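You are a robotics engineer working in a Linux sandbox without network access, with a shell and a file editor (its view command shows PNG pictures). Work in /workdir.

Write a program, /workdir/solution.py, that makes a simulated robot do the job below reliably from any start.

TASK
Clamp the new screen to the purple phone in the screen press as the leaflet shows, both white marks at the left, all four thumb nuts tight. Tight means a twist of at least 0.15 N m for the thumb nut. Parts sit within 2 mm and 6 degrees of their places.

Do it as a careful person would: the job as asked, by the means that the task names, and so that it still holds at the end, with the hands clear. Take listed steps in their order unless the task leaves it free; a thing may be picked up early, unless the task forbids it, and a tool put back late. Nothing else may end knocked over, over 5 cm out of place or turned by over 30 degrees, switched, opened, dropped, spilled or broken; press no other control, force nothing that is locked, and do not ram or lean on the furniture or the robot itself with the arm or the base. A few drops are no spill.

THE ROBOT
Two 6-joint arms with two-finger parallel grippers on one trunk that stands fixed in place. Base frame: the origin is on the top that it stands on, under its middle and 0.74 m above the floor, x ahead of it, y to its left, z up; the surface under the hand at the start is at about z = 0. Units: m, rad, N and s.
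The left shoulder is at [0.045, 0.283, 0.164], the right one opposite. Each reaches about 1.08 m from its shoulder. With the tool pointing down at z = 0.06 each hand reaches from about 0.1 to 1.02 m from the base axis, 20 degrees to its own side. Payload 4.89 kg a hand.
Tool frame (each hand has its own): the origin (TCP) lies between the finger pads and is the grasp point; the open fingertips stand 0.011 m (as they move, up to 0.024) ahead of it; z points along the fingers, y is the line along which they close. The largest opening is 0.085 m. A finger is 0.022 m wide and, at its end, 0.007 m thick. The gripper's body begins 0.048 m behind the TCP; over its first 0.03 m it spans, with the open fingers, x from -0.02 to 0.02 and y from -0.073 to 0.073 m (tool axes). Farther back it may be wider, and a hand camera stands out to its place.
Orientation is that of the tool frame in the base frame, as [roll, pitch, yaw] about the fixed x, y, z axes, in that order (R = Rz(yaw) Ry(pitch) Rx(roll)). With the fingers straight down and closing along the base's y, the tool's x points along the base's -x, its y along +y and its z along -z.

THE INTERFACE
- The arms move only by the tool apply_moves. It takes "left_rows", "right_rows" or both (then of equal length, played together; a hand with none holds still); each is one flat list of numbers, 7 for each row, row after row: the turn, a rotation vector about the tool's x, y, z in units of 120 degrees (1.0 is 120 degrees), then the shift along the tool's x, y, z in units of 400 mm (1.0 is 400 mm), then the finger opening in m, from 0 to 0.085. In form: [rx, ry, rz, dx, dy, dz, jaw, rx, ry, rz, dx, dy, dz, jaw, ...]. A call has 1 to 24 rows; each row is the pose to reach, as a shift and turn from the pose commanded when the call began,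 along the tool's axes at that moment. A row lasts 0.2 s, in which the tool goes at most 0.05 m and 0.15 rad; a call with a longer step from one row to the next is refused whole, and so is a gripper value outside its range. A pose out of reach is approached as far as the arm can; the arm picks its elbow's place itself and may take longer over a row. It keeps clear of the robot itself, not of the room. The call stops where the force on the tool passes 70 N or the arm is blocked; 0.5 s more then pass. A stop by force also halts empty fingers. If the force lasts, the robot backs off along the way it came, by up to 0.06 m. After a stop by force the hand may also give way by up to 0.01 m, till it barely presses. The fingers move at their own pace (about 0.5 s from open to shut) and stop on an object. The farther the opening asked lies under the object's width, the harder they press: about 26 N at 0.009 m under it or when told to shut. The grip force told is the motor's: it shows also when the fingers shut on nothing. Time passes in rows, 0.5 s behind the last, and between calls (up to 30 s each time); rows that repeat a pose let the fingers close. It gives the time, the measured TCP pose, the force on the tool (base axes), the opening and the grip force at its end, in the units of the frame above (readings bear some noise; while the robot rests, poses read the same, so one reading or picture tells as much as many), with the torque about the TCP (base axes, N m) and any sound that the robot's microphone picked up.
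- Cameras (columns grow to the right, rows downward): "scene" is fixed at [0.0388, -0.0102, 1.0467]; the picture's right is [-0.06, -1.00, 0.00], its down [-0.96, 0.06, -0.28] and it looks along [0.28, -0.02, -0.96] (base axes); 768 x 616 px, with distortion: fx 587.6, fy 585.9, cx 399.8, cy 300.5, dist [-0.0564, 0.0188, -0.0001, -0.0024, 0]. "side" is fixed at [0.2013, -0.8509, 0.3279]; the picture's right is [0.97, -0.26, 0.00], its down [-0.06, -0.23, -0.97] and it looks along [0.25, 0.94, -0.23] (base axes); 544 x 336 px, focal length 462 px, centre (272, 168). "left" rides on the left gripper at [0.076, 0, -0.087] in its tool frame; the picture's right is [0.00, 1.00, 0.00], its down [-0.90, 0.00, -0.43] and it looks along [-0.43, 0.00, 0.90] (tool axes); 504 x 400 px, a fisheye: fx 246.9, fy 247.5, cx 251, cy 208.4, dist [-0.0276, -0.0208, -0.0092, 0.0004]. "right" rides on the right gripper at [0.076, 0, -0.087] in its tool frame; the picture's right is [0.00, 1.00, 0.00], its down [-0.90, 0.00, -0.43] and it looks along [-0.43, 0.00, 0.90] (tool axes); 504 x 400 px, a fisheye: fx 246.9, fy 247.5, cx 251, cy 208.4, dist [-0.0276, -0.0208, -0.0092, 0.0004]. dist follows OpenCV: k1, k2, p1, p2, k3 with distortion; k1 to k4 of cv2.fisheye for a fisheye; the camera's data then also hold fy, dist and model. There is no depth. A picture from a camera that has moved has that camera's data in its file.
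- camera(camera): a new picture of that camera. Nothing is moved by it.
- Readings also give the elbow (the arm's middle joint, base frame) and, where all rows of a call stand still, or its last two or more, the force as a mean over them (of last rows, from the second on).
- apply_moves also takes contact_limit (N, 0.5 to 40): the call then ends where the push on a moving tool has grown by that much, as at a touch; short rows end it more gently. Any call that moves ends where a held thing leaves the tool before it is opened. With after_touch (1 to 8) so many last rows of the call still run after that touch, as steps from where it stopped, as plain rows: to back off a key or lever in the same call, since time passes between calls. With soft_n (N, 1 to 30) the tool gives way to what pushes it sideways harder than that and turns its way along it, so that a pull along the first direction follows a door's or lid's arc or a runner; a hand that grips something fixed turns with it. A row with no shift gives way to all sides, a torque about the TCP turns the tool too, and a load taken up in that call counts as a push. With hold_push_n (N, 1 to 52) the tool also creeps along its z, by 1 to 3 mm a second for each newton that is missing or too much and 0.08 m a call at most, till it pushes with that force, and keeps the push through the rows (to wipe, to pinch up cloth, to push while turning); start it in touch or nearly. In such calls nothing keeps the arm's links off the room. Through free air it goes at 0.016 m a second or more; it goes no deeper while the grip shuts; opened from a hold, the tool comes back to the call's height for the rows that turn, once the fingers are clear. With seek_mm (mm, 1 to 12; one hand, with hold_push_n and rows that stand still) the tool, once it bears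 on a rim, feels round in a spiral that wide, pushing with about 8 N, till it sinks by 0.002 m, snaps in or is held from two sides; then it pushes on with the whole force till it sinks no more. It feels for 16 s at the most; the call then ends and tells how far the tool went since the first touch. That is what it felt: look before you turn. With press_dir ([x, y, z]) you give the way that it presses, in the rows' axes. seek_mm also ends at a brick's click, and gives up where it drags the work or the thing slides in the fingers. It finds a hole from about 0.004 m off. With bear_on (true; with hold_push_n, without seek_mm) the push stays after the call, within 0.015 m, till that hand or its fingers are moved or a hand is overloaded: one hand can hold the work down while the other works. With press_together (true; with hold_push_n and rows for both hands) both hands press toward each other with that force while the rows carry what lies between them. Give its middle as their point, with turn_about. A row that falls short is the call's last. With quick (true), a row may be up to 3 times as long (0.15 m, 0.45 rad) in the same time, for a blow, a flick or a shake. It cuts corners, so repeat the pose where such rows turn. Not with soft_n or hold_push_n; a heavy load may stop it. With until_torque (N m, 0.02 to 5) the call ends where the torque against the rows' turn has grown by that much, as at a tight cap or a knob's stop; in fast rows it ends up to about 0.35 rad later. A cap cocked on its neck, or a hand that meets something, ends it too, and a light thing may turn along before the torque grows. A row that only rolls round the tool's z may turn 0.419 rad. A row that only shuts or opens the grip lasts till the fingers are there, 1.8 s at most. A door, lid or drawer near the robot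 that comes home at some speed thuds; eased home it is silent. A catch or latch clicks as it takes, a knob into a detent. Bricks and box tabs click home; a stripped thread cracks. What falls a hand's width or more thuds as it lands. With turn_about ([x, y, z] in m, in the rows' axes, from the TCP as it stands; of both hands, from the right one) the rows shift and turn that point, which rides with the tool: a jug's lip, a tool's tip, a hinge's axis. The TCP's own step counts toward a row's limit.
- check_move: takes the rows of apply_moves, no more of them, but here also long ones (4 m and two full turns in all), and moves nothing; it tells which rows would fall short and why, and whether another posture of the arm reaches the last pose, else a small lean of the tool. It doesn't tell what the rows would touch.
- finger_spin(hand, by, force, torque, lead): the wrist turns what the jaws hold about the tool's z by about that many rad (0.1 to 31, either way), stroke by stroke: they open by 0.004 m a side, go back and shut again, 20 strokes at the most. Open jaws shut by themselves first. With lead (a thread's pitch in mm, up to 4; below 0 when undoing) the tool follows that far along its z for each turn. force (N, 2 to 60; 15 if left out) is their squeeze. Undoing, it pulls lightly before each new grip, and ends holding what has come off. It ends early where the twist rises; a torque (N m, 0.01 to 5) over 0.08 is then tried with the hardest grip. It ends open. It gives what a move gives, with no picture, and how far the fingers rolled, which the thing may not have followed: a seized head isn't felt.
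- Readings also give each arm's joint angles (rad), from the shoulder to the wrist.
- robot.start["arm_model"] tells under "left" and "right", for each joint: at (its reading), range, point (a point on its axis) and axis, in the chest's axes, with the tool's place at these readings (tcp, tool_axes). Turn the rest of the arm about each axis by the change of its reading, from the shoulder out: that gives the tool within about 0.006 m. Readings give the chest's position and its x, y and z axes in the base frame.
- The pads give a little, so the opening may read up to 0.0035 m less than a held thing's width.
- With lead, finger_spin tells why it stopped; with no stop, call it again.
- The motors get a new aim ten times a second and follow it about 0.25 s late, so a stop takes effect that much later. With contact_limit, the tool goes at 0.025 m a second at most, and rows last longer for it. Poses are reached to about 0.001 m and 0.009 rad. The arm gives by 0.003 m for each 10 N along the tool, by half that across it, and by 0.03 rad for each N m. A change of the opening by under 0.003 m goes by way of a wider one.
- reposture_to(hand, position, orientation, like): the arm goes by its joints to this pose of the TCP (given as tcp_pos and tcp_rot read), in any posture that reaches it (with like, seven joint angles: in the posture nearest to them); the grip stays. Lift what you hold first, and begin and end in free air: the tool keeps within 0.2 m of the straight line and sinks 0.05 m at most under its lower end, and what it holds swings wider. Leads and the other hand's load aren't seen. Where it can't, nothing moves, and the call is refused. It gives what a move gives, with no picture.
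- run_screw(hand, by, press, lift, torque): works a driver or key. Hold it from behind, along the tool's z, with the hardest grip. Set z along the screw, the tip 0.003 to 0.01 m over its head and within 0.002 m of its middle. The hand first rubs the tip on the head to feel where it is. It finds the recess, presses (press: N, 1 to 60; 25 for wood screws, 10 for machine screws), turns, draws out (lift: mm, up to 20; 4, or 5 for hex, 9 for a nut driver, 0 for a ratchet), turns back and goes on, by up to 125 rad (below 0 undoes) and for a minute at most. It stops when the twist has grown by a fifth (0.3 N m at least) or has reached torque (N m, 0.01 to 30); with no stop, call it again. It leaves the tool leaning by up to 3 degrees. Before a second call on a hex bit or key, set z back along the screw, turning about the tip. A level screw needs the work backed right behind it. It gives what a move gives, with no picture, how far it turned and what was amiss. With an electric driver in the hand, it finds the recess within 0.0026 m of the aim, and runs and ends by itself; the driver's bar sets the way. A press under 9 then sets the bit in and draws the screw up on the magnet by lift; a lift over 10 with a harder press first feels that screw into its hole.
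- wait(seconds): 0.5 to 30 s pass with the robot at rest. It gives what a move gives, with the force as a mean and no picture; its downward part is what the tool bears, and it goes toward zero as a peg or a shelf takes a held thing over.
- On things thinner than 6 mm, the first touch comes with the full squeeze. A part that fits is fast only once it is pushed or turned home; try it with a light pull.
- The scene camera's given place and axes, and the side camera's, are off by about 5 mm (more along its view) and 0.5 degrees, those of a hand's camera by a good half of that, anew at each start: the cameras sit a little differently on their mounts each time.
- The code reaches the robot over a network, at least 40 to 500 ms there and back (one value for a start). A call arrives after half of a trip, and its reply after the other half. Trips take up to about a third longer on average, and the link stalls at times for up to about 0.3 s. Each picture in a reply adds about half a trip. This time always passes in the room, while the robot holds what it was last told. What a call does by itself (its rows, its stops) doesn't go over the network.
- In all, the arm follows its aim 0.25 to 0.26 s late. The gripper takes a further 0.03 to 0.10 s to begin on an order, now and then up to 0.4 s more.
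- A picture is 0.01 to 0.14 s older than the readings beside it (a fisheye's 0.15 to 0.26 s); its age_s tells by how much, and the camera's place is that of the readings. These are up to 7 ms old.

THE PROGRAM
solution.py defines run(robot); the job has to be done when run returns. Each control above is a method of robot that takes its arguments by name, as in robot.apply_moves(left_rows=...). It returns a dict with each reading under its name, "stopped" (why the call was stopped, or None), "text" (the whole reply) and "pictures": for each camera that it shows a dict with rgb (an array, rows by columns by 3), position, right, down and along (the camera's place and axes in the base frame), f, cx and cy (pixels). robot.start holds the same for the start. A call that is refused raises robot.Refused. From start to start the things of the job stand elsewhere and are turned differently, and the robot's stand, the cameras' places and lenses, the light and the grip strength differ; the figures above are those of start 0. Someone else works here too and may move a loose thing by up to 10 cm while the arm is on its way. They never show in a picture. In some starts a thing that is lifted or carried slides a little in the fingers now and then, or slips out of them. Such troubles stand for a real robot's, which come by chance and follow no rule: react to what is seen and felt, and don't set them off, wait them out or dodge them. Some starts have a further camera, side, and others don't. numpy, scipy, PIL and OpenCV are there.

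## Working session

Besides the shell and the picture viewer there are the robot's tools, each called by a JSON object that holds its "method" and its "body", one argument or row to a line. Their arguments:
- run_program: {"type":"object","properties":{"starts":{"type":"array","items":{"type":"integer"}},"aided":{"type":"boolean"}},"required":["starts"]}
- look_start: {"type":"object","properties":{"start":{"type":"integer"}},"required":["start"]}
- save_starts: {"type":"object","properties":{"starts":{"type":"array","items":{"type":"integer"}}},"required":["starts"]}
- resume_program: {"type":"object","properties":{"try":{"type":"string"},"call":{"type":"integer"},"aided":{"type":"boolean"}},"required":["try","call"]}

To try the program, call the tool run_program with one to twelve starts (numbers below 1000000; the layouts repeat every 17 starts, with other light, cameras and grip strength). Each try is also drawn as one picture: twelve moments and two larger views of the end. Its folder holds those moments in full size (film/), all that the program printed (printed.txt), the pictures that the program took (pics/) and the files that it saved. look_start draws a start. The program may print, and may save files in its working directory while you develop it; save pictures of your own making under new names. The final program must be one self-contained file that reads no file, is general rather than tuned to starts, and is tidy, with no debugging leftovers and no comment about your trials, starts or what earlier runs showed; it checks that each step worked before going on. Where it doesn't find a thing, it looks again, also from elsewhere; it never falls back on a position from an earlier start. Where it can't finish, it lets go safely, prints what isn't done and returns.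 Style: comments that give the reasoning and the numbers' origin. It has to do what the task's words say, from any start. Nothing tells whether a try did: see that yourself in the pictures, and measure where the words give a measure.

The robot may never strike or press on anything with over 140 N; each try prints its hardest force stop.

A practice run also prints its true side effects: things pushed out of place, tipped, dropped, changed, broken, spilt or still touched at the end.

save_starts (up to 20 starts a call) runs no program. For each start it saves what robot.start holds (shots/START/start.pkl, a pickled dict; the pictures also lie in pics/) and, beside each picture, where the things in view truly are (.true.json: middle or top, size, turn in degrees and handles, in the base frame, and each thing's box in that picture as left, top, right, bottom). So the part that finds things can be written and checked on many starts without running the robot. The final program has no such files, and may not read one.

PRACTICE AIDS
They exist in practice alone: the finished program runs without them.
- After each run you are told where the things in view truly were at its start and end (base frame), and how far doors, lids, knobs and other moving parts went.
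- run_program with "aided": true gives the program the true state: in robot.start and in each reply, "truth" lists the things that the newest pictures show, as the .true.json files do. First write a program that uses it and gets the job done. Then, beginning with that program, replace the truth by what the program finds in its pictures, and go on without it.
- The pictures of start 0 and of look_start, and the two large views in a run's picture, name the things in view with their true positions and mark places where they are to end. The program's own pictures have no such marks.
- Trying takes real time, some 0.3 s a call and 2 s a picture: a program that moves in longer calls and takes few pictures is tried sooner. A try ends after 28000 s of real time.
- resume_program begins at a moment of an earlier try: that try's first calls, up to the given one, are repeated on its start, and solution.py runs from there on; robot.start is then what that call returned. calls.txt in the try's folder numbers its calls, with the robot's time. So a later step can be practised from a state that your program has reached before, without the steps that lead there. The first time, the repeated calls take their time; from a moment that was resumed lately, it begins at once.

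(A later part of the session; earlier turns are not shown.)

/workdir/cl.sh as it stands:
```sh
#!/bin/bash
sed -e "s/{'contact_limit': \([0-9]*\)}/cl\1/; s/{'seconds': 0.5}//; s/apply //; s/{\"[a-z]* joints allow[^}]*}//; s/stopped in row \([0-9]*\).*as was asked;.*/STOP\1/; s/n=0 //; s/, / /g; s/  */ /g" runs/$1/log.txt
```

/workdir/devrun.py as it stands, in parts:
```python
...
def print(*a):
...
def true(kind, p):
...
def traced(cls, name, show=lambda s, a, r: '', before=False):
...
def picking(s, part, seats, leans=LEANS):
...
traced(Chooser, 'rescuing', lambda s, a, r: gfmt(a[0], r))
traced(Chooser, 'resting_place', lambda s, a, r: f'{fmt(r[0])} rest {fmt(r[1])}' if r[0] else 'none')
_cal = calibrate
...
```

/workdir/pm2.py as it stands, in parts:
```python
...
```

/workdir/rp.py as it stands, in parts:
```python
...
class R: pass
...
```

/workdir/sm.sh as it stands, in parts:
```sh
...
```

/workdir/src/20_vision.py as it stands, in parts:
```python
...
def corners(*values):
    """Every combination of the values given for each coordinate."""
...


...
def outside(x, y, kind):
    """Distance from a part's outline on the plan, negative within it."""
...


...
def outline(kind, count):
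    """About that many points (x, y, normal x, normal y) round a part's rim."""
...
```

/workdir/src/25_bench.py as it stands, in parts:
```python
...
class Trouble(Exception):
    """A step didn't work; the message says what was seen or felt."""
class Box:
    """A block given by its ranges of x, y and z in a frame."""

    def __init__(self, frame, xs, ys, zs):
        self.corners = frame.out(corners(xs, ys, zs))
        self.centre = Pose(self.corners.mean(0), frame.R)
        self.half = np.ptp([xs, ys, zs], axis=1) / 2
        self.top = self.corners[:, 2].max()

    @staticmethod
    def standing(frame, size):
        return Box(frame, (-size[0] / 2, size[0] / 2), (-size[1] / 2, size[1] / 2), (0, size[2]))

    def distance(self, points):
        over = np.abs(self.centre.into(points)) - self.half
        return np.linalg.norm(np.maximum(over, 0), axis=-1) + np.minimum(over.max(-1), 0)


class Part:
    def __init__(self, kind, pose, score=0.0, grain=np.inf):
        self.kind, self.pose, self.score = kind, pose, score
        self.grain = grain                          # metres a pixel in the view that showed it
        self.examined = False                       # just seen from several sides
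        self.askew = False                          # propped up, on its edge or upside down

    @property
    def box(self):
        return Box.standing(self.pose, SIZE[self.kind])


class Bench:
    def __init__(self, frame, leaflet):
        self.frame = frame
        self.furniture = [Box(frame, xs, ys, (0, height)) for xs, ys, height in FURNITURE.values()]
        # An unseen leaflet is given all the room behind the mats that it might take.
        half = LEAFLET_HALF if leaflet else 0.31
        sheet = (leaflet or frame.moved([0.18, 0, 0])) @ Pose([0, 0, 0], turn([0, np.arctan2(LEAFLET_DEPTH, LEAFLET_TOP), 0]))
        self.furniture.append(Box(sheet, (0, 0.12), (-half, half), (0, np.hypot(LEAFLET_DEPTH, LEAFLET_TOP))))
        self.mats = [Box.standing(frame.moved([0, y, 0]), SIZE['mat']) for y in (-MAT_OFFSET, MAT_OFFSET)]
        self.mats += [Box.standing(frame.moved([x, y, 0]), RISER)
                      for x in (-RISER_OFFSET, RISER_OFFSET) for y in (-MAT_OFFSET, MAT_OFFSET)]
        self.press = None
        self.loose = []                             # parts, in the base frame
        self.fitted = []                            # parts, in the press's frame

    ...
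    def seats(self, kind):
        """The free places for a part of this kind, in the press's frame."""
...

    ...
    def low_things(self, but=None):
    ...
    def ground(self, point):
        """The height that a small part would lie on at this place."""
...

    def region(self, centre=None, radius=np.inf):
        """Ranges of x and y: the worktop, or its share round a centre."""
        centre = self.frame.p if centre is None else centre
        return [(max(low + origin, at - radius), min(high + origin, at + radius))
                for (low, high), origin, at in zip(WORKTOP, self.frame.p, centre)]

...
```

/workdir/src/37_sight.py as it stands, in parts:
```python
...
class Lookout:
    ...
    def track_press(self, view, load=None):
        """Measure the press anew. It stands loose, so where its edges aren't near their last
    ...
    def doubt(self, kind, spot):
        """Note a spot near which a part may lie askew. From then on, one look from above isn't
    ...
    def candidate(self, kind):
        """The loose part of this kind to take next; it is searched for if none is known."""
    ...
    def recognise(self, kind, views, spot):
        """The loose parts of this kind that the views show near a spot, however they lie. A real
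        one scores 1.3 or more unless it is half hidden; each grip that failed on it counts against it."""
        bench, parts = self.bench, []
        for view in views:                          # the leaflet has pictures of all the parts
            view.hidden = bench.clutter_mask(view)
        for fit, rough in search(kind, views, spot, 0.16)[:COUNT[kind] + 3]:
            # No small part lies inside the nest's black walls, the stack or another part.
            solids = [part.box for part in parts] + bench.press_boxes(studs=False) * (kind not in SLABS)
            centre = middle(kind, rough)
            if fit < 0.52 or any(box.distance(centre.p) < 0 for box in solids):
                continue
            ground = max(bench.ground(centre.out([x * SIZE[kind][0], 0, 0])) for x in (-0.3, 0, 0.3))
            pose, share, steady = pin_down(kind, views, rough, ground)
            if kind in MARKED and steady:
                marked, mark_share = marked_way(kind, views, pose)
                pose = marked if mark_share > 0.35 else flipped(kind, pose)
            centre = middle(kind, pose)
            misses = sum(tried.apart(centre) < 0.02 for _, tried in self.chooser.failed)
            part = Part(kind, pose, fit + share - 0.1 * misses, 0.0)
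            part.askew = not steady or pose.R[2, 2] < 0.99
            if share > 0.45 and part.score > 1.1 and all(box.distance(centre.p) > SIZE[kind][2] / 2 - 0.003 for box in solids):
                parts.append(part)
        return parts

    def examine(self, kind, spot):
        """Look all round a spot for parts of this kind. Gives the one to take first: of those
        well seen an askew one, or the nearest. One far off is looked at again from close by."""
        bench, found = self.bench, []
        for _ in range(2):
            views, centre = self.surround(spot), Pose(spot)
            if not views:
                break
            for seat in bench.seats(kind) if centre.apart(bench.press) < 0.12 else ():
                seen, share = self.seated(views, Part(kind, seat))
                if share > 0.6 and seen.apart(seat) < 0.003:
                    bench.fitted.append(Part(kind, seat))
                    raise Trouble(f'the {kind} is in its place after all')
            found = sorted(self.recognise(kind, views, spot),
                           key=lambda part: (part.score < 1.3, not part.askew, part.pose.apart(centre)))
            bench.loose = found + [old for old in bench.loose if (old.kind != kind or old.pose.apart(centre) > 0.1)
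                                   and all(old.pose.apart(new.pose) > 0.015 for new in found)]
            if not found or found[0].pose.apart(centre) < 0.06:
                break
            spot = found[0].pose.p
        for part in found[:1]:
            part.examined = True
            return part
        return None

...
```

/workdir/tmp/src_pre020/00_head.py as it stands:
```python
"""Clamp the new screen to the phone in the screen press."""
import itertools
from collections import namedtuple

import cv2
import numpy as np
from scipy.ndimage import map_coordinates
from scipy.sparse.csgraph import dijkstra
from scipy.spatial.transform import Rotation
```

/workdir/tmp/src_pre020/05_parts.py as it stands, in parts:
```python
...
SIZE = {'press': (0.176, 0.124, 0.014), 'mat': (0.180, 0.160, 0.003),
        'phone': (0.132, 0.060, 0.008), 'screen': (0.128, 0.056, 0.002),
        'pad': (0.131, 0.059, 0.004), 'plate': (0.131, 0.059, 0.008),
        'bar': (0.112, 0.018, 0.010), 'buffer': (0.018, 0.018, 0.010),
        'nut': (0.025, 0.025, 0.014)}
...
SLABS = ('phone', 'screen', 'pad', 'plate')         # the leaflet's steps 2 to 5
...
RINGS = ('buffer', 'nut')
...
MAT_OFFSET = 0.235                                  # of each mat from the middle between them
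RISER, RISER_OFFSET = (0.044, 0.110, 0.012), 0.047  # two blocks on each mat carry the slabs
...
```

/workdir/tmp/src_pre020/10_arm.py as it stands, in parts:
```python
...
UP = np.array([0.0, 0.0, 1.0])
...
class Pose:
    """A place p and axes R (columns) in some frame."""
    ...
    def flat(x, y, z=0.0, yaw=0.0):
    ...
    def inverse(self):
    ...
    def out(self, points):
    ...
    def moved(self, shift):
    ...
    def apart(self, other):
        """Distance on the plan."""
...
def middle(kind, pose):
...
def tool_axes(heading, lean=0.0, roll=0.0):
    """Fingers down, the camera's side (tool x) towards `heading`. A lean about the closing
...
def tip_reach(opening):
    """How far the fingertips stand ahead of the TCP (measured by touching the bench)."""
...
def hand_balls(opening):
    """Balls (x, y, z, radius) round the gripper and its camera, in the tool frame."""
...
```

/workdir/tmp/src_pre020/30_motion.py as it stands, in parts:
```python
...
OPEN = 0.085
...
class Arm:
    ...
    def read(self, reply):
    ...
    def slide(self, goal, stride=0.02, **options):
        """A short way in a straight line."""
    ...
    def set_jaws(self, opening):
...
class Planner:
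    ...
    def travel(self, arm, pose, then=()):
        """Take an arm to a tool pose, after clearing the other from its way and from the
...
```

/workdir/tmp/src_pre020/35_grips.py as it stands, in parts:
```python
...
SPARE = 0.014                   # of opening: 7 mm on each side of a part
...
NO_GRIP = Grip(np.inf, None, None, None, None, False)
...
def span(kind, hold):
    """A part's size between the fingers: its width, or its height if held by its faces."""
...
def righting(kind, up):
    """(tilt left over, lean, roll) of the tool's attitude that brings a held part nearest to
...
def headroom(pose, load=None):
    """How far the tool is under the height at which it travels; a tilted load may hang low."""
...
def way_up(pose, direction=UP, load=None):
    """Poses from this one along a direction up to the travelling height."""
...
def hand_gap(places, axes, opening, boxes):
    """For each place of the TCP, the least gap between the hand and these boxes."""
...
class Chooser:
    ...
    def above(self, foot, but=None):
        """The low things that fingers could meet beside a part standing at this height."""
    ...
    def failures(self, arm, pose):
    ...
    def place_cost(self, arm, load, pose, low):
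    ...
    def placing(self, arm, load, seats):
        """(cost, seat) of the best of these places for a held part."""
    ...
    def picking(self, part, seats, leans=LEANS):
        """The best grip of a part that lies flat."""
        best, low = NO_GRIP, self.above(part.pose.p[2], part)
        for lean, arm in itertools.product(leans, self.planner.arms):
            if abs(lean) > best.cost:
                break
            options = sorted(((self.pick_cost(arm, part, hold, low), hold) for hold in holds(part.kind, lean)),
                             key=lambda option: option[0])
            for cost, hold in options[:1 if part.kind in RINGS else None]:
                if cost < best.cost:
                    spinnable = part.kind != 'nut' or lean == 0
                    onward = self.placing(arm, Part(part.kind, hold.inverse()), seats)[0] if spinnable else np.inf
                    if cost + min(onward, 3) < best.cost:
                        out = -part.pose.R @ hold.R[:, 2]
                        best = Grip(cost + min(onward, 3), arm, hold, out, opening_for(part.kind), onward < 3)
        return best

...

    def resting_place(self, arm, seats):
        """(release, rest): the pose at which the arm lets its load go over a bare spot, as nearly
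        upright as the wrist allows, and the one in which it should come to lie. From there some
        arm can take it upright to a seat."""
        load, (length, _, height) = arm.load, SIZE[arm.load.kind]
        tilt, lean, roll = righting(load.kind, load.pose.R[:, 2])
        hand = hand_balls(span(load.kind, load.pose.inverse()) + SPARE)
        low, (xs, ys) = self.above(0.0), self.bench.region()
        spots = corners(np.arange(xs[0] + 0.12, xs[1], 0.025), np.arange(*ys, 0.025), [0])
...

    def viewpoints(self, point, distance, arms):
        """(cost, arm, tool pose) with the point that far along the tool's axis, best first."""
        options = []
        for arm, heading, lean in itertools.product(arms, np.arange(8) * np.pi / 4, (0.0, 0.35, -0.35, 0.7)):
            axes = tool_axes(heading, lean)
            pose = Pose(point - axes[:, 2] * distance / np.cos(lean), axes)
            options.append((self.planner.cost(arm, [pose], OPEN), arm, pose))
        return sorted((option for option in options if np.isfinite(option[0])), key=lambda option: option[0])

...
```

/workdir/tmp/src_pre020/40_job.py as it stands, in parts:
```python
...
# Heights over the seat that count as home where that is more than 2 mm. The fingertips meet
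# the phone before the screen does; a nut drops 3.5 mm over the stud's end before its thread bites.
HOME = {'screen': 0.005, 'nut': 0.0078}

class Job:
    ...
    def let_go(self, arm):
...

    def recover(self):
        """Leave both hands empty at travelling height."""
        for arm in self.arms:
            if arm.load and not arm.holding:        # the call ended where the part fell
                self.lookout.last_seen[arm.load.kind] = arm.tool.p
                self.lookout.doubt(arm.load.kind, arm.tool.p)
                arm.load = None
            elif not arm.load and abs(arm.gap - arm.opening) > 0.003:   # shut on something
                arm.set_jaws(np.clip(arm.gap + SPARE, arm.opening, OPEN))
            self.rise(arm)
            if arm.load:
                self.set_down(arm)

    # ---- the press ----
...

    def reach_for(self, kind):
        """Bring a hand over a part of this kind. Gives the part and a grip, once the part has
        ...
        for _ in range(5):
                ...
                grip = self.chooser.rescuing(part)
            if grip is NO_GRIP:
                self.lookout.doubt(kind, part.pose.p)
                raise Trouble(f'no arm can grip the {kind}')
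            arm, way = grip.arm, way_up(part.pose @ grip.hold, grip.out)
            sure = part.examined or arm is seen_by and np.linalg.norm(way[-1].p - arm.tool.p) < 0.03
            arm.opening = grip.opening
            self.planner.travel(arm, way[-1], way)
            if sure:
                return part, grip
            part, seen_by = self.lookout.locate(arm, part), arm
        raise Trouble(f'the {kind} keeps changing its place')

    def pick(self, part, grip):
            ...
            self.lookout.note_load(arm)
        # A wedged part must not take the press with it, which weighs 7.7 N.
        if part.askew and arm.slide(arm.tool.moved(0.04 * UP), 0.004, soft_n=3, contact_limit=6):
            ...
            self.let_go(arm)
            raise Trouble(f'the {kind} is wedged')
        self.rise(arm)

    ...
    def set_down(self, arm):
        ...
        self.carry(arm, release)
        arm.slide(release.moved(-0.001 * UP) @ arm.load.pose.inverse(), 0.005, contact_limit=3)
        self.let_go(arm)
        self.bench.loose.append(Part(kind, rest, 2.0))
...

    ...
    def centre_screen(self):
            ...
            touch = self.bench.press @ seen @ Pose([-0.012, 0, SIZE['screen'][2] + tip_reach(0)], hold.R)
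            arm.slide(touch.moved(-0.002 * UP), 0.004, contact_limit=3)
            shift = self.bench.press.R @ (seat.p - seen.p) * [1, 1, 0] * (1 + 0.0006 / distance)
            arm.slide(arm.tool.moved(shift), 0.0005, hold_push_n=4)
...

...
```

```bash
cd /workdir && f() { sed 's/r=\[\([^ ]*\) \([^ ]*\) [^]]*\]/r=\1,\2/; s/ t=[0-9.]* / /' | cut -c1-${1:-200}; }; for s in 12 15; do echo "--- $s"; ./cl.sh 021_start$s | grep -B5 -A2 "passes\|passed\|70 N\|force on the tool" | f 230 | head -12; done; echo "--- 15 none"; ./cl.sh 021_start15 | sed -n '/resting_place.*/,$p' | awk '/screen/ && /search|pin|examine|resting/' | sed -n '4,12p' | f; ./cl.sh 021_start15 | grep resting | f; echo "--- 14"; ./cl.sh 021_start14 | grep -n "measure filled press\|PRINT\|== \|feel\|lower" | sed -n '/bar/,$p' | sed 's/measure filled press/P/' | awk -F'share' '{print (NF>1 ? "P share" $2 : $0)}' | cut -c1-110 | sed -n '12,48p'
```

```text
--- 12
 examine (5.3s) screen [478.5 457.7 -0.2] 0.6 tilt 0.0 askew False | true [0.5 0.3 0.2] yaw 1.0 tilt 0
 picking (0.1s) screen 0.19 left lean 0.00 roll 0.00 open 0.070 at [-0. -0. 17.8] direct True
#186 l n=1 p=[479.0 456.6 115.5] r=-3.14,-0.007 F=[-0.1 -0.5 -0.1] T=[0.02 0.0 0.01] gap=0.0705 0.1 
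#187 l n=19 cl6 p=[478.2 458.9 24.4] r=-3.14,0.0 F=[0.3 -0.5 0.1] T=[0.0 -0.04 0.0] gap=0.0705 0.0 
#188 l n=2 cl6 p=[478.7 458.2 18.1] r=3.135,0.002 F=[-0.8 0.2 -0.4] T=[0.01 0.02 0.0] gap=0.0705 0.0 
#189 l n=2 p=[480.2 457.3 26.3] r=3.119,0.003 F=[0.4 0.2 2.0] T=[-0.04 0.07 0.0] gap=0.0003 24.8 stopped in row 1 (left hand): the force on the tool passed its limit at 70 N (the readings are from after the stop); the commanded po
#190 l n=2 p=[480.2 457.3 26.3] r=3.121,0.003 F=[-0.4 0.3 0.0] T=[0.0 0.01 0.0] gap=0.0705 0.1 
PRINT Trouble: the fingers shut to 0.0003 m which is not the width of the screen
== recover 
#191 l n=4 p=[480.2 457.2 37.6] r=3.121,0.003 F=[0.2 0.4 -0.3] T=[0.02 0.02 0.0] gap=0.0705 0.0 
#192 l n=4 p=[478.2 458.0 115.0] r=3.119,0.004 F=[-0.8 -0.1 0.5] T=[0.0 0.0 0.01] gap=0.0705 0.0 
== fit screen
--- 15
#52 r n=3 p=[366.6 38.5 87.8] r=3.122,-0.009 F=[1.2 -0.8 -1.3] T=[-0.05 -0.02 0.0] gap=0.0601 24.5 
#53 r n=2 p=[366.5 38.7 114.5] r=3.122,-0.007 F=[-0.5 0.7 -2.1] T=[-0.03 0.08 -0.04] gap=0.0601 25.1 
== set_down 
 resting_place (0.2s) [133.1 -107.6 0.0] 0.0 tilt 0.0 rest [133.1 -107.6 0.0] 0.0 tilt 0.0
#54 r n=14 p=[162.1 -105.9 114.7] r=-3.138,-0.192 F=[-0.4 0.4 -1.0] T=[0.01 0.0 -0.02] gap=0.0601 24.8 
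#55 r n=20 cl3 p=[159.9 -108.8 20.8] r=3.14,-0.19 F=[0.5 0.3 -0.9] T=[0.0 -0.01 -0.03] gap=0.0601 25.0 stopped in row 20 (right hand): the force on the tool passed its limit at 70 N (the readings are from after the stop); the comm
#56 r n=2 p=[160.0 -108.6 20.6] r=-3.141,-0.192 F=[-0.4 0.0 0.0] T=[0.03 -0.01 -0.01] gap=0.0745 0.0 
#57 r n=4 p=[159.2 -109.0 33.2] r=-3.141,-0.192 F=[-0.1 -0.6 -1.6] T=[-0.01 -0.01 -0.01] gap=0.0745 0.0 
#58 r n=5 p=[160.5 -107.6 114.4] r=-3.14,-0.192 F=[0.4 0.3 -0.3] T=[-0.02 -0.03 0.0] gap=0.0745 0.1 
#59 r n=2 p=[133.1 -107.7 120.6] r=-3.142,-0.002 F=[0.1 0.2 0.2] T=[0.0 0.0 -0.03] gap=0.0852 0.1 
#60 wait r p=[133.3 -107.8 120.4] r=-3.142,0.0 F=[-0.7 0.7 0.6] T=[0.02 -0.02 0.02] gap=0.0852 0.0 {'stops so far': '1 the hardest at 70 N'}
#61 camera right pic 11
--- 15 none
 pin screen g=0.014 [393.4 150.4 20.1] -86.9 tilt 15.7 share 0.99 steady False | true [-0.4 0.3 -0.0] yaw -87.0 tilt 15
 examine (10.6s) screen [393.4 150.4 20.1] -86.9 tilt 15.7 askew True | true [-0.4 0.3 -0.0] yaw -87.0 tilt 15
 search screen [ 133. -108.] [132 -108 -1]0.46 [-16 -49 45]0.35 [-43 -102 36]0.34 [45 48 49]0.32 [17 22 70]0.32 [-5 49 38]0.31
 examine (4.6s) screen none
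 search screen [ 133. -110.] [132 -108 0]0.45 [290 30 65]0.37 [-33 -111 33]0.34 [-30 -68 35]0.34 [31 15 66]0.31 [21 46 55]0.31
 examine (5.0s) screen none
 search screen [367. 33.] [189 -132 44]0.34 [513 -19 37]0.31 [215 -100 64]0.31 [532 -78 67]0.29 [360 33 34]0.29 [503 -50 40]0.28
 examine (4.6s) screen none
 search screen [368. -3.] [365 30 33]0.35 [341 112 -4]0.34 [373 108 14]0.34 [368 59 6]0.33 [515 -18 43]0.31 [536 -93 39]0.30
 resting_place (0.2s) [133.1 -107.6 0.0] 0.0 tilt 0.0 rest [133.1 -107.6 0.0] 0.0 tilt 0.0
 resting_place (0.2s) [133.1 -107.6 3.8] -0.0 tilt 0.0 rest [133.1 -107.6 0.0] 0.0 tilt 0.0
--- 14
422:== fit buffer
P share 1.00 at [319.6 70.2 -0.0] -104.7 tilt 0.0 | true [0.4 0.8 0.0] yaw -105.0 tilt 0
455: lower (0.0s) -0.7 miss [0.1 0.2 -0.7]
P share 0.86 at [319.8 70.3 -0.0] -104.8 tilt 0.0 | true [0.2 0.7 0.0] yaw -105.0 tilt 0
464:== fit buffer
P share 0.94 at [319.8 70.4 -0.0] -104.7 tilt 0.0 | true [0.2 0.6 0.0] yaw -105.0 tilt 0
493: lower (0.0s) 5.3 miss [0.5 0.3 5.3]
495: feel (0.0s) 3.0 miss [-0.6 0.1 3.0]
497:PRINT Trouble: the buffer met something on its way down
498:== recover 
501:== set_down 
508:== fit buffer
515:PRINT Trouble: the buffer's edges aren't those of one that lies flat
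516:== recover 
517:== fit buffer
542:PRINT Trouble: the fingers met something on their way down
543:== recover 
546:== fit buffer
579:== set_down 
613:PRINT Trouble: the fingers met something on their way down
614:== recover 
617:== fit buffer
643:PRINT Trouble: the fingers met something on their way down
644:== recover 
647:== fit buffer
672:PRINT Trouble: the fingers met something on their way down
673:== recover 
676:== fit buffer
699:PRINT Trouble: the fingers met something on their way down
700:== recover 
703:== fit buffer
P share 0.15 at [320.6 70.3 -0.0] -104.9 tilt 0.0 | true [21.4 -1.3 0.0] yaw -119.0 tilt 0
P share 0.87 at [342.1 68.7 0.0] -119.0 tilt 0.0 | true [-0.1 0.3 -0.0] yaw -119.0 tilt 0
767: lower (0.0s) -1.7 miss [0.2 -0.1 -1.7]
P share 0.83 at [341.9 69.0 -0.0] -119.1 tilt 0.0 | true [0.1 -0.0 0.0] yaw -119.0 tilt 0
776:== fit buffer
P share 0.98 at [342.3 68.9 0.0] -119.0 tilt 0.0 | true [-0.3 0.1 -0.0] yaw -119.0 tilt 0
```

```bash
cd /workdir && f() { sed 's/r=\[\([^ ]*\) \([^ ]*\) [^]]*\]/r=\1,\2/; s/ t=[0-9.]* / /; s/the commanded pose.*//' | cut -c1-${1:-200}; }; ./cl.sh 021_start14 | sed -n '466,516p' | grep -v "wait\|notice" | f 215; echo; ./cl.sh 021_start15 | sed -n '/pin phone/,/#52 /p' | head -14 | f 200;  ./cl.sh 021_start15 | grep "^#55 "; python3 pm2.py 3 1 021_start15:$(./cl.sh 021_start15 | grep -B12 -m1 "search screen \[ 133" | grep camera | awk '{print $NF}' | head -1) $(./cl.sh 021_start15 | grep -B12 -m1 "search screen \[ 133" | grep camera | awk '{print "021_start15:"$NF}' | tail -2)
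```

```text
#297 r n=8 p=[412.0 201.3 114.8] r=-3.136,0.002 F=[-0.1 -0.9 -0.3] T=[-0.03 -0.01 -0.01] gap=0.0323 0.1 
#299 camera right pic 52
 measure buffer 0.01 d=[1.3 -0.3 -0.0] [0.0 -0.0 -0.0] share 0.92 at [415.9 202.4 -0.0] -0.0 tilt 0.0 | true [-0.9 0.6 3.0] yaw -41.0 tilt 18
 picking (4.3s) buffer 0.88 right lean 0.00 roll -0.00 open 0.032 at [-0. 0. 21.7] direct True
#300 r n=1 p=[416.6 203.0 114.7] r=-3.138,0.002 F=[-0.9 0.2 -0.1] T=[0.0 -0.02 0.03] gap=0.0323 0.0 
#301 r n=15 cl6 p=[417.8 203.5 40.7] r=3.14,0.0 F=[-0.3 -0.3 0.4] T=[-0.03 0.0 0.03] gap=0.0323 0.1 
#302 r n=1 p=[415.6 201.9 41.7] r=3.138,0.0 F=[1.1 -0.1 -0.1] T=[0.0 0.02 0.0] gap=0.0323 0.0 
#303 r n=4 cl6 p=[414.9 203.2 26.9] r=3.138,0.0 F=[0.9 0.3 1.0] T=[-0.01 0.01 0.0] gap=0.0323 0.0 
#304 r n=1 p=[415.8 202.2 26.8] r=3.138,0.0 F=[-0.2 -0.1 -0.5] T=[0.0 -0.01 -0.03] gap=0.0323 0.0 
#305 r n=2 p=[415.7 202.2 27.0] r=3.14,-0.002 F=[-0.3 -1.1 2.6] T=[-0.04 0.09 0.06] gap=0.0175 19.4 
#307 camera right pic 53
 measure buffer 0.002 d=[1.7 -0.0 -0.0] [0.0 0.0 -0.0] share 1.00 at [416.3 200.8 -0.0] -67.7 tilt 0.1 | true [-1.3 2.2 4.0] yaw -44.0 tilt 18
 measure buffer 0.008 d=[1.8 -0.0 -0.1] [0.0 0.0 -0.0] share 1.00 at [416.4 200.7 -0.1] -67.7 tilt 0.1 | true [-1.4 2.3 4.1] yaw -44.0 tilt 18
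#308 r n=4 p=[415.7 202.3 37.9] r=3.138,0.0 F=[0.0 -0.4 0.2] T=[0.03 0.0 0.0] gap=0.0175 19.7 
#309 r n=4 p=[416.6 202.0 115.5] r=3.14,0.0 F=[-0.3 0.1 -0.4] T=[0.0 0.01 -0.02] gap=0.0175 19.4 
#310 r n=3 p=[373.9 90.9 114.2] r=-3.138,0.0 F=[0.2 1.4 -0.4] T=[-0.02 -0.02 -0.01] gap=0.0175 19.7 
#311 r n=2 cl6 p=[374.2 95.3 99.0] r=-3.14,0.0 F=[-0.1 0.0 0.0] T=[0.0 0.01 0.01] gap=0.0175 19.7 
#313 camera right pic 54
 measure buffer 0.002 d=[-0.4 -0.0 -0.0] [0.0 0.0 -0.0] share 0.52 at [374.4 93.9 71.9] -74.6 tilt 0.1 | true [-0.4 3.1 4.1] yaw -51.0 tilt 18
 measure buffer 0.008 d=[0.9 0.4 -0.0] [-0.0 0.0 -0.0] share 0.54 at [375.2 92.8 71.9] -74.6 tilt 0.1 | true [-1.2 4.2 4.1] yaw -51.0 tilt 18
 measure filled press 0.0015 d=[-0.1 0.0 0.0] [0.0 -0.0 0.0] share 0.94 at [319.8 70.4 -0.0] -104.7 tilt 0.0 | true [0.2 0.6 0.0] yaw -105.0 tilt 0
#314 r n=1 cl6 p=[373.6 93.3 93.8] r=-3.14,0.0 F=[-0.3 -0.2 -0.2] T=[-0.02 0.0 0.0] gap=0.0175 20.6 
#315 r n=24 {'soft_n': 1.5 'contact_limit': 6} p=[373.9 93.0 77.3] r=-3.14,0.0 F=[1.2 -0.1 1.2] T=[-0.05 -0.04 0.03] gap=0.0169 19.5 STOP21
 lower (0.0s) 5.3 miss [0.5 0.3 5.3]
#316 r n=3 {'hold_push_n': 10 'seek_mm': 4 'press_dir': [-1.0842021724855044e-19 0.0015926529164868282 0.9999987317275396]} p=[373.3 94.5 75.0] r=-3.138,0.016 F=[-0.1 -0.3 0.2] T=[-0.1 -0.03 0.0] gap=0.0165 19.8 sto
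 feel (0.0s) 3.0 miss [-0.6 0.1 3.0]
#317 r n=3 cl6 p=[373.7 94.1 75.2] r=3.142,0.014 F=[1.0 -1.6 -0.4] T=[-0.13 -0.03 -0.02] gap=0.0165 20.0 STOP1
PRINT Trouble: the buffer met something on its way down
== recover 
#318 r n=3 p=[372.1 94.1 83.5] r=-3.138,0.012 F=[-2.5 -0.6 -9.4] T=[-0.1 0.03 -0.03] gap=0.0165 20.0 
#319 r n=2 p=[375.2 93.6 119.7] r=3.138,0.011 F=[1.1 0.6 -9.7] T=[-0.03 -0.17 -0.01] gap=0.0165 19.9 
== set_down 
 resting_place (1.0s) [412.8 44.8 0.0] -90.0 tilt 0.0 rest [412.8 44.8 0.0] -90.0 tilt 0.0
#320 r n=3 p=[411.6 44.4 115.4] r=-3.138,0.004 F=[-0.5 0.2 1.1] T=[-0.01 -0.02 0.02] gap=0.0165 19.5 
#321 r n=18 cl3 p=[413.3 45.1 38.2] r=3.136,-0.002 F=[-0.2 -0.5 1.2] T=[0.01 0.02 -0.01] gap=0.0165 20.1 STOP17
#322 r n=2 p=[414.2 44.9 38.0] r=3.136,-0.002 F=[0.3 0.5 -0.6] T=[0.0 -0.03 0.01] gap=0.032 0.0 
#323 r n=4 p=[412.7 44.9 50.1] r=3.136,-0.002 F=[-0.4 -0.3 0.2] T=[-0.04 0.02 0.03] gap=0.032 0.1 
#324 r n=4 p=[413.8 46.1 116.0] r=3.136,-0.002 F=[-0.3 -0.4 0.7] T=[0.02 0.01 0.01] gap=0.032 0.1 
== fit buffer
 picking (0.8s) buffer 0.02 right lean 0.00 roll -0.00 open 0.032 at [ 0. 0. 21.7] direct True
#325 r n=1 p=[413.9 44.5 113.5] r=-3.136,-0.002 F=[-0.2 -1.4 -0.4] T=[-0.01 0.02 0.02] gap=0.032 0.1 
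#327 camera right pic 55
 measure buffer 0.01 d=[-2.6 0.2 -0.0] [-0.0 0.0 -0.0] share 0.44 at [424.4 47.3 -0.0] -0.0 tilt 0.0 | true [1.6 -0.3 3.0] yaw -119.0 tilt 90
PRINT Trouble: the buffer's edges aren't those of one that lies flat
== recover 

 pin phone g=0.014 [368.7 69.0 24.9] -96.2 tilt 11.0 share 0.93 steady False | true [0.2 -0.2 1.1] yaw -96.0 tilt 11
 pin phone g=0.014 [363.0 34.0 14.0] 91.0 tilt 0.0 share 0.37 steady False | true [6.0 34.0 12.0] yaw -96.0 tilt 11
 examine (7.4s) phone [368.7 69.0 24.9] -96.2 tilt 11.0 askew True | true [0.2 -0.2 1.1] yaw -96.0 tilt 11
 rescuing (2.6s) phone 0.64 right lean -0.00 roll -0.02 open 0.074 at [-29.5 -0. 6.2] direct False
#46 r n=13 p=[367.5 38.1 115.6] r=3.121,0.004 F=[0.0 -0.7 0.2] T=[-0.01 -0.01 0.02] gap=0.0745 0.0 
#47 r n=13 cl6 p=[365.9 39.4 54.1] r=3.108,-0.004 F=[0.2 0.9 0.0] T=[0.03 0.01 -0.02] gap=0.0745 0.0 
#48 r n=1 p=[366.0 38.7 55.1] r=3.124,0.002 F=[-0.2 0.8 -0.5] T=[0.02 0.02 0.01] gap=0.0745 0.1 
#49 r n=6 cl6 p=[365.9 38.6 35.6] r=3.122,-0.007 F=[0.7 0.0 -0.9] T=[0.03 0.0 0.0] gap=0.0745 0.0 
#50 r n=2 p=[365.8 38.5 35.8] r=3.122,-0.007 F=[-0.1 0.0 -0.1] T=[0.02 0.0 -0.01] gap=0.0601 25.1 
#51 r n=11 {'soft_n': 3 'contact_limit': 6} p=[365.9 38.7 75.4] r=3.122,-0.009 F=[-0.5 -0.5 -1.8] T=[-0.04 -0.02 0.01] gap=0.0601 24.3 
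#52 r n=3 p=[366.6 38.5 87.8] r=3.122,-0.009 F=[1.2 -0.8 -1.3] T=[-0.05 -0.02 0.0] gap=0.0601 24.5 
 pin phone g=0.000 [131.9 -109.3 -0.4] 0.4 tilt 0.0 share 0.93 steady True | true [0.1 0.3 0.4] yaw 0.0 tilt 0
 measure phone 0.01 d=[0.0 0.0 -0.0] [0.0 0.0 0.0] share 0.94 at [131.9 -109.3 -0.4] 0.5 tilt 0.0 | true [0.1 0.3 0.4] yaw 0.0 tilt 0
 measure phone 0.01 d=[-3.6 0.1 -0.0] [0.0 0.0 -2.0] share 0.70 at [135.5 -109.4 -0.4] -179.6 tilt 0.0 | true [-3.5 0.4 0.4] yaw 0.0 tilt 0
#55 t=171.1 r n=20 cl3 p=[159.9 -108.8 20.8] r=[3.14 -0.19 0.007] F=[0.5 0.3 -0.9] T=[0.0 -0.01 -0.03] gap=0.0601 25.0 stopped in row 20 (right hand): the force on the tool passed its limit at 70 N (the readings are from after the stop); the commanded pose is now the measured one 
```

View /workdir/tmp/a.png

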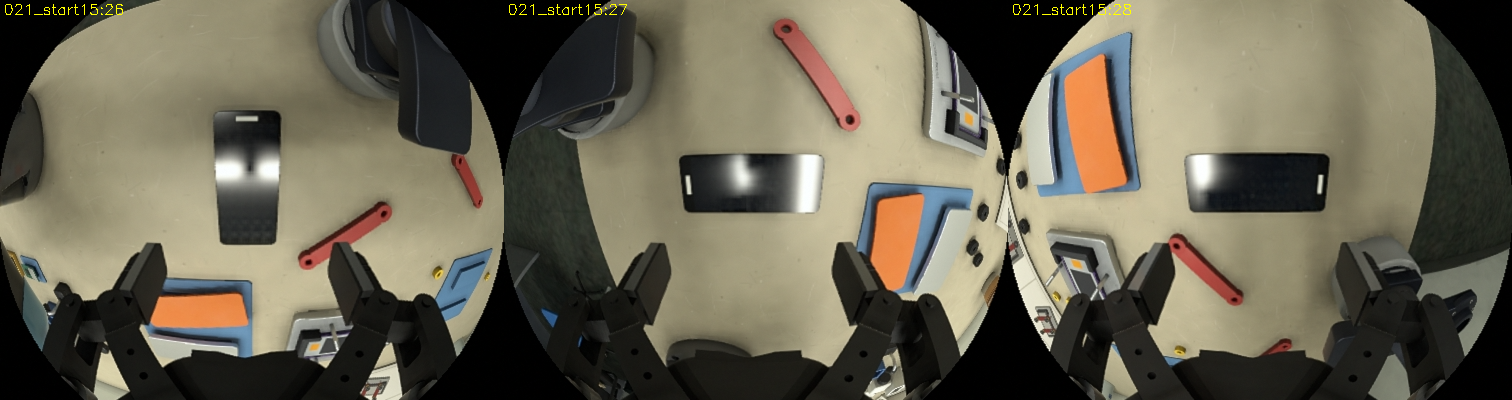

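```bash
cd /workdir && python3 - <<'E'
import glob,json
for L in range(17):
    T={}
    for f in glob.glob(f'/workdir/shots/{L}/pics/*.true.json')+glob.glob(f'/workdir/shots/{L+17}/pics/*.true.json')+glob.glob(f'/workdir/shots/{L+34}/pics/*.true.json'):
        j=json.load(open(f)); j=j if isinstance(j,list) else j.get('things',j.get('truth'))
        for t in j:
            if any(k in t['name'] for k in ('buffer','nut','bar')) and (t['tilt']>1 or t['foot_top_z'][0]>0.001): T[(t['name'],*t['centre'],t['tilt'])]=1
    if T: print(L,list(T))
E
python3 - <<'E'
p='/workdir/src/25_bench.py'; s=open(p).read()
s=s.replace("""        self.mats += [Box.standing(frame.moved([x, y, 0]), RISER)
                      for x in (-RISER_OFFSET, RISER_OFFSET) for y in (-MAT_OFFSET, MAT_OFFSET)]
""","""        self.risers = frame.p + corners((-RISER_OFFSET, RISER_OFFSET), (-MAT_OFFSET, MAT_OFFSET), [0])
        self.mats += [Box.standing(Pose(spot), RISER) for spot in self.risers]
""")
s=s.replace('''    def region(self, centre=None''','''    def straddles(self, part):
        """Whether a small part may be tilted by a mat's edge under it."""
        rim = part.pose.out(outline(part.kind, 24)[:, :3] * [1, 1, 0])
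        return part.kind not in SLABS and len({self.ground(point) for point in rim}) > 1

    def region(self, centre=None''')
open(p,'w').write(s)

p='/workdir/src/35_grips.py'; s=open(p).read()
s=s.replace("""                    spinnable = part.kind != 'nut' or lean == 0
                    onward = self.placing(arm, Part(part.kind, hold.inverse()), seats)[0] if spinnable else np.inf
""","""                    # A nut can only be spun upright, and a tilted part would jam on its stud.
                    square = level and (part.kind != 'nut' or lean == 0)
                    onward = self.placing(arm, Part(part.kind, hold.inverse()), seats)[0] if square else np.inf
""")
s=s.replace("""        best, low = NO_GRIP, self.above(part.pose.p[2], part)
""","""        best, low, level = NO_GRIP, self.above(part.pose.p[2], part), not self.bench.straddles(part)
""")
old=s[s.index("    def resting_place(self, arm, seats):"):s.index("    def viewpoints(self")]
new='''    def dragging(self, part):
        """(arm, tool pose, shift) for pulling a part that can't be gripped into the open, with the
        shut fingertips on its top; or None. Neither it nor the hand should meet anything."""
        (length, width, height), centre = SIZE[part.kind], middle(part.kind, part.pose)
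        things = self.bench.low_things(part)
        body = corners(np.linspace(-0.5, 0.5, 9) * length, np.linspace(-0.45, 0.45, 4) * width, [0])
        body = centre.out(body[outside(body[:, 0], body[:, 1], part.kind) < 0])
        angles, shares = np.arange(16) * np.pi / 8, np.linspace(0, 1, 7)[:, None, None]
        shifts = np.vstack([np.c_[np.cos(angles), np.sin(angles), 0 * angles] * d for d in (0.03, 0.06, 0.09, 0.12)])
        ways = body[:, None, None] + shares * shifts
        rubbing = np.any([box.distance(ways) < 0 for box in things], 0).mean((0, 1))
        room = np.min([box.distance(ways[:, -1] * [1, 1, 0]) for box in things[2:] + self.bench.furniture], (0, 1))
        costs = 100 * rubbing + 150 * np.maximum(0.02 - room, 0) + 8 * np.linalg.norm(shifts, axis=1)
        rise = min(height / 2 / max(abs(centre.R[2, 2]), 1e-3), width / 2)
        touches = centre.out(np.outer((0, 0.25, -0.25), [length * (part.kind not in RINGS), 0, 0])) + rise * UP
        best = (np.inf, None)
        for k, arm, heading, lean in itertools.product(np.argsort(costs)[:5], self.planner.arms,
                                                       np.arange(4) * np.pi / 2, (0, 0.35, -0.35)):
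            axes = tool_axes(centre.yaw + heading, lean)
            places = touches - axes[:, 2] * tip_reach(0)
            gaps = hand_gap(places + shares * shifts[k], axes, 0.0, things).min(0)
            extra = costs[k] + 300 * np.maximum(-gaps, 0) + 10 * np.linalg.norm(touches - touches[0], axis=1)
            pose = Pose(places[extra.argmin()], axes)
            if extra.min() + abs(lean) < best[0]:
                cost = (extra.min() + self.failures(arm, pose)
                        + self.planner.cost(arm, [pose.moved(shifts[k])] + way_up(pose), 0.0))
                best = min(best, (cost, (arm, pose, shifts[k])), key=lambda option: option[0])
        return best[1]

    def resting_place(self, arm, seats):
        """(release, rest): the pose at which the arm lets its load go, as nearly upright as the
        wrist allows, and the one in which it should come to lie. From there some arm can take it
        upright to a seat. An upright slab goes on a free riser, anything else on a bare spot."""
        bench, load, length = self.bench, arm.load, SIZE[arm.load.kind][0]
        tilt, lean, roll = righting(load.kind, load.pose.R[:, 2])
        hand = hand_balls(span(load.kind, load.pose.inverse()) + SPARE)
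        xs, ys = bench.region()
        spots = corners(np.arange(xs[0] + 0.15, xs[1], 0.025), np.arange(*ys, 0.025), [0])
        room = np.min([box.distance(spots) for box in bench.low_things() + bench.furniture], 0)
        spots = spots[room > length / 2 + 0.025]
        order = np.linalg.norm(spots - bench.press.p, axis=1) + 0.5 * np.linalg.norm(spots - arm.tool.p, axis=1)
        # (spot, how much lower the ground is under the fingers, headings of the tool, extra cost)
        places = [(spot + RISER[2] * UP, RISER[2] - SIZE['mat'][2], (-np.pi / 2, np.pi / 2), 0.0)
                  for spot in sorted(bench.risers, key=lambda spot: np.linalg.norm(spot - arm.tool.p))
                  if load.kind in SLABS and tilt < 0.1 and all(part.box.distance(spot) > 0.035 for part in bench.loose)]
        places += [(spot, 0.0, np.arange(8) * np.pi / 4, 2.0 * bool(places)) for spot in spots[np.argsort(order)[:180:3]]]
        best = (np.inf, None, None)
        for spot, below, headings, extra in places:
            if best[0] < extra + 1.5 + np.hypot(lean, roll):
                break
            options, low = [], self.above(spot[2])
            for heading in headings:
                axes = tool_axes(heading, lean, roll)
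                held = Part(load.kind, Pose([0, 0, 0], axes) @ load.pose)
                lowest = min(held.box.corners[:, 2].min(), (hand[:, :3] @ axes[2] - hand[:, 3]).min() + below - 0.001)
                # Let go at a tilt, a long part comes down about its lower end.
                ends = held.box.centre.p - held.pose.R[:, 2] * length / 2 * np.tan(min(tilt, 1.6) / 2)
                release = held.pose.moved(spot - [*ends[:2], lowest])
                options.append((extra + self.place_cost(arm, load, release, low), release))
            cost, release = min(options, key=lambda option: option[0])
            if cost < best[0]:
                rest = Pose.flat(*spot, np.arctan2(-release.R[0, 1], release.R[1, 1]))
                onward = self.picking(Part(load.kind, rest), seats, [0.0])
                if onward.direct and cost + onward.cost < best[0]:
                    best = (cost + onward.cost, release, rest)
        return best[1:]

'''
s=s.replace(old,new)
open(p,'w').write(s)

p='/workdir/src/37_sight.py'; s=open(p).read()
s=s.replace("if fit < 0.52 or any(","if fit < (0.38 if kind in SLABS else 0.52) or any(")
s=s.replace("""            for seat in bench.seats(kind) if centre.apart(bench.press) < 0.12 else ():
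""","""            for view in views if centre.apart(bench.press) < 0.16 else ():
                with suppress(Trouble):             # what fell may have moved the press, or hide it
                    self.track_press(view)
            for seat in bench.seats(kind) if centre.apart(bench.press) < 0.12 else ():
""")
open(p,'w').write(s)
p='/workdir/src/00_head.py'; s=open(p).read()
s=s.replace("from collections import namedtuple\n","from collections import namedtuple\nfrom contextlib import suppress\n")
open(p,'w').write(s)

p='/workdir/src/40_job.py'; s=open(p).read()
s=s.replace("""# the phone before the screen does; a nut drops 3.5 mm over the stud's end before its thread bites.
HOME = {'screen': 0.005, 'nut': 0.0078}""","""# the phone before the screen does; a buffer that is well on its stud slides the rest when let go;
# a nut drops 3.5 mm over the stud's end before its thread bites.
HOME = {'screen': 0.005, 'buffer': 0.008, 'nut': 0.0078}""")
s=s.replace('''    def recover(self):
''','''    def work_free(self, arm):
        """Lift a load that may be wedged, and leave it if it is: it must not take the press with
        it, which weighs 7.7 N. Tells whether it came free."""
        place, kind = arm.tool @ arm.load.pose, arm.load.kind
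        wedged = arm.slide(arm.tool.moved(0.04 * UP), 0.004, soft_n=3, contact_limit=6)
        if wedged:
            self.lookout.doubt(kind, place.p)
            self.let_go(arm)
        return not wedged

    def recover(self):
''')
s=s.replace("""                arm.set_jaws(np.clip(arm.gap + SPARE, arm.opening, OPEN))
            self.rise(arm)
""","""                arm.set_jaws(np.clip(arm.gap + SPARE, arm.opening, OPEN))
            elif arm.load and headroom(arm.tool, arm.load) > 0.015:
                self.work_free(arm)
            self.rise(arm)
""")
old=s[s.index("        # A wedged part must not take the press"):s.index("            raise Trouble(f'the {kind} is wedged')")]
s=s.replace(old,"""        if part.askew and not self.work_free(arm):
            self.chooser.failed.append((arm, goal))
""")
s=s.replace("""        arm.slide(release.moved(-0.001 * UP) @ arm.load.pose.inverse(), 0.005, contact_limit=3)
""","""        self.touch_down(arm, release @ arm.load.pose.inverse(), 0.002)
""")
s=s.replace('''    def reach_for(self, kind):''','''    @staticmethod
    def touch_down(arm, goal, beyond):
        """Go down till something is touched, at most that far under the goal. The last stretch
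        is slow, since the arm's mass makes even 25 mm a second a hard knock."""
        touched = arm.slide(goal.moved(0.007 * UP), 0.005, contact_limit=3)
        return touched or arm.slide(goal.moved(-beyond * UP), 0.001, contact_limit=3)

    def drag(self, part):
        """Pull a part that can't be gripped into the open by the friction of the fingertips."""
        plan = self.chooser.dragging(part)
        self.lookout.doubt(part.kind, part.pose.p + (plan[2] if plan else 0))
        if plan is None:
            raise Trouble(f'no arm can reach the {part.kind}')
        arm, touch, shift = plan
        self.chooser.failed.append((arm, touch))    # if it has to be done again, then differently
        arm.opening = 0.0
        self.planner.travel(arm, way_up(touch)[-1], [touch, touch.moved(shift)])
        if self.touch_down(arm, touch, 0.012):
            for _ in range(round(np.linalg.norm(shift) / 0.03)):
                arm.slide(arm.tool.moved(0.03 * shift / np.linalg.norm(shift)), 0.002, hold_push_n=4,
                          press_dir=(-arm.tool.R[2]).tolist())
        self.rise(arm)

    def reach_for(self, kind):''')
s=s.replace("""            if grip is NO_GRIP:
                self.lookout.doubt(kind, part.pose.p)
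                raise Trouble(f'no arm can grip the {kind}')
""","""            if grip is NO_GRIP:
                if part.examined:
                    self.drag(part)
                else:
                    self.lookout.doubt(kind, part.pose.p)
                part = self.lookout.candidate(kind)
                continue
""")
s=s.replace("raise Trouble(f'the {kind} keeps changing its place')","raise Trouble(f'no grip is found for the {kind}')")
s=s.replace("""            arm.slide(touch.moved(-0.002 * UP), 0.004, contact_limit=3)
""","""            self.touch_down(arm, touch, 0.003)
""")
open(p,'w').write(s)
s=open('/workdir/devrun.py').read()
s=s.replace("traced(Chooser, 'resting_place',","traced(Chooser, 'dragging', lambda s, a, r: f'{r[0].side} at {np.round(r[1].p * 1000)} lean {np.arccos(min(1, -r[1].R[2, 2])):.2f} by {np.round(r[2] * 1000)}' if r else 'none')\ntraced(Chooser, 'resting_place',")
open('/workdir/devrun.py','w').write(s)
E
cd /workdir; sed -i 's/\\|rescuing ("/\\|rescuing (\\|dragging ("/' sm.sh; cat tp.py | head -60
```

```text
14 [('rubber buffer', 0.415, 0.203, 0.007, 17)]
# planner test with true places and a kinematic stand-in for the robot; "askew" first = rescue test
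exec(open('rp.py').read())
import dev
OFF=dev.OFF
def truths(L):
    T={}
    for f in glob.glob(f'shots/{L}/pics/*.true.json')+glob.glob(f'shots/{L+17}/pics/*.true.json')+glob.glob(f'shots/{L+34}/pics/*.true.json'):
        J=json.load(open(f)); J=J if isinstance(J,list) else J.get('things',J.get('truth'))
        for t in J:
            if t['name'] in NAMES: T[t['name'],round(t['centre'][0],2),round(t['centre'][1],2)]=t
    out=[]
    for t in T.values():
        k=NAMES[t['name']]; p=Pose.flat(*t['centre'][:2],0 if k=='press' else t['centre'][2]-SIZE[k][2]/2,np.radians(t['yaw']+90*(k=='bar')))
        if p.p[1]>OFF[L][1]-0.44 and all(q.apart(p)>0.012 for _,q in out): out.append((k,p))
    return out
LEAF={0:(.519,-.038),1:(.532,.042),2:(.553,-.04),3:(.545,0),4:(.55,-.003),5:(.503,.027),6:(.545,-.009),7:(.532,.057),8:(.546,0),9:(.55,0),10:(.554,.021),11:(.512,.059),12:(.541,0),13:(.535,.013),14:(.532,.03),15:(.543,0),16:(.5,.069)}
def fake(arm,poses,**k): arm.tool=poses[-1]; arm.rows+=len(poses); arm.calls+=1
Arm.play=fake
ASK=sys.argv[1]=='askew'
for L in map(int,sys.argv[1+ASK:]):
    r=R(); r.start=pickle.load(open(f'shots/{L}/start.pkl','rb')); arms=[Arm(r,h) for h in ('left','right')]; o=OFF[L]
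    for a in arms: a.rows=a.calls=0
    b=Bench(Pose.flat(0.335+o[0],o[1]),Pose.flat(LEAF[L][0]+o[0],LEAF[L][1]+o[1])); T=truths(L)
    b.press=[p for k,p in T if k=='press'][0]
    if abs(wrap(b.press.yaw+np.pi/2))>0.7: b.press=Pose.flat(*b.press.p,-np.pi/2)
    b.loose=[Part(k,p) for k,p in T if k not in('press','leaflet')]
    pl=Planner(b,arms); ch=Chooser(b,pl); out=f'L{L}: '+''.join(str(len(ch.stations(b.press.p,a))) for a in arms)+' '; t0=time.time(); rng=np.random.default_rng(L)
    for kind in SLABS+('bar',)+RINGS:
        queue=[p for p in b.loose if p.kind==kind][:COUNT[kind]]
        if ASK and queue:
            p=queue[0]; p.examined=p.askew=True; w,h=SIZE[kind][1:]
            if kind in MARKED or kind=='nut' and L%2: p.pose=flipped(kind,p.pose)
            elif kind in SLABS: p.pose=b.press@Pose([*rng.normal(0,.004,2),.04],turn([0,0,rng.normal(0,.15)])@turn([rng.normal(0,.15),rng.normal(0,.15),0]))
            else: p.pose=Pose.flat(*p.pose.p[:2],w/2,p.pose.yaw+(kind!='bar')*rng.uniform(0,6))@rolled(np.pi/2)@Pose([0,0,-h/2])
        while queue:
            part=queue.pop(0); local=b.seats(kind); seats=[b.press@s for s in local]
            try:
                t=time.time(); G=ch.rescuing(part) if part.askew else ch.picking(part,seats); c,arm,hold,d,op,direct=G; t=time.time()-t
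                if arm is None: out+=f'\n  !!{kind}{part.pose.p} NO GRIP\n'; b.fitted.append(Part(kind,local[0])); continue
                g=part.pose@hold; u=g.R[2]; lean=np.arctan2(u[0],-u[2])
                out+='*'*part.askew+f"{kind[:2]}:{arm.side[0]}{c:.1f}"+(f'/{lean:.2f}' if abs(lean)>0.01 else '')+(f'@{g.into(middle(kind,part.pose).p)*1000}({t:.0f}s)' if part.askew else '')+('' if direct else '>')+' '
                arm.opening=op; pl.travel(arm,way_up(g,d)[-1],way_up(g,d)); arm.load=Part(kind,hold.inverse()); arm.gap=span(kind,hold); b.loose.remove(part); arm.tool=way_up(g,d,arm.load)[-1]
                t=time.time(); seat,rest=(ch.placing(arm,arm.load,seats)[1],None) if direct else ch.resting_place(arm,seats); t=time.time()-t
                if seat is None: out+='\n  !!NO SPOT\n'; arm.load=None; b.fitted.append(Part(kind,local[0])); continue
                w=way_up(seat@hold,UP,arm.load); pl.travel(arm,w[-1],w); low=arm.load; arm.load=None
                if direct: k=int(np.argmin([s.apart(seat) for s in seats])); b.fitted.append(Part(kind,local.pop(k)))
                else:
                    p=Part(kind,rest); b.loose.append(p); queue.insert(0,p); tl=np.arccos(np.clip(seat.R[2,2] if kind in MARKED+('nut',) else abs(seat.R[2,2]),-1,1)); out+=f'{rest.p[:2]}t{tl:.2f} fall{Part(kind,seat).box.corners[:,2].min()*1000:.0f}({t:.0f}s) '
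                    if kind=='nut' and tl>1.2: p.examined=p.askew=True; p.pose=Pose.flat(*rest.p[:2],.0125,rest.yaw)@rolled(np.pi/2)@Pose([0,0,-.007])
            except Trouble as e: out+=f'\n  !!{e}\n'; arm.load=None; b.fitted.append(Part(kind,local[0]))
    print(out,f'| rows {sum(a.rows for a in arms)} {time.time()-t0:.0f}s',flush=True)
```

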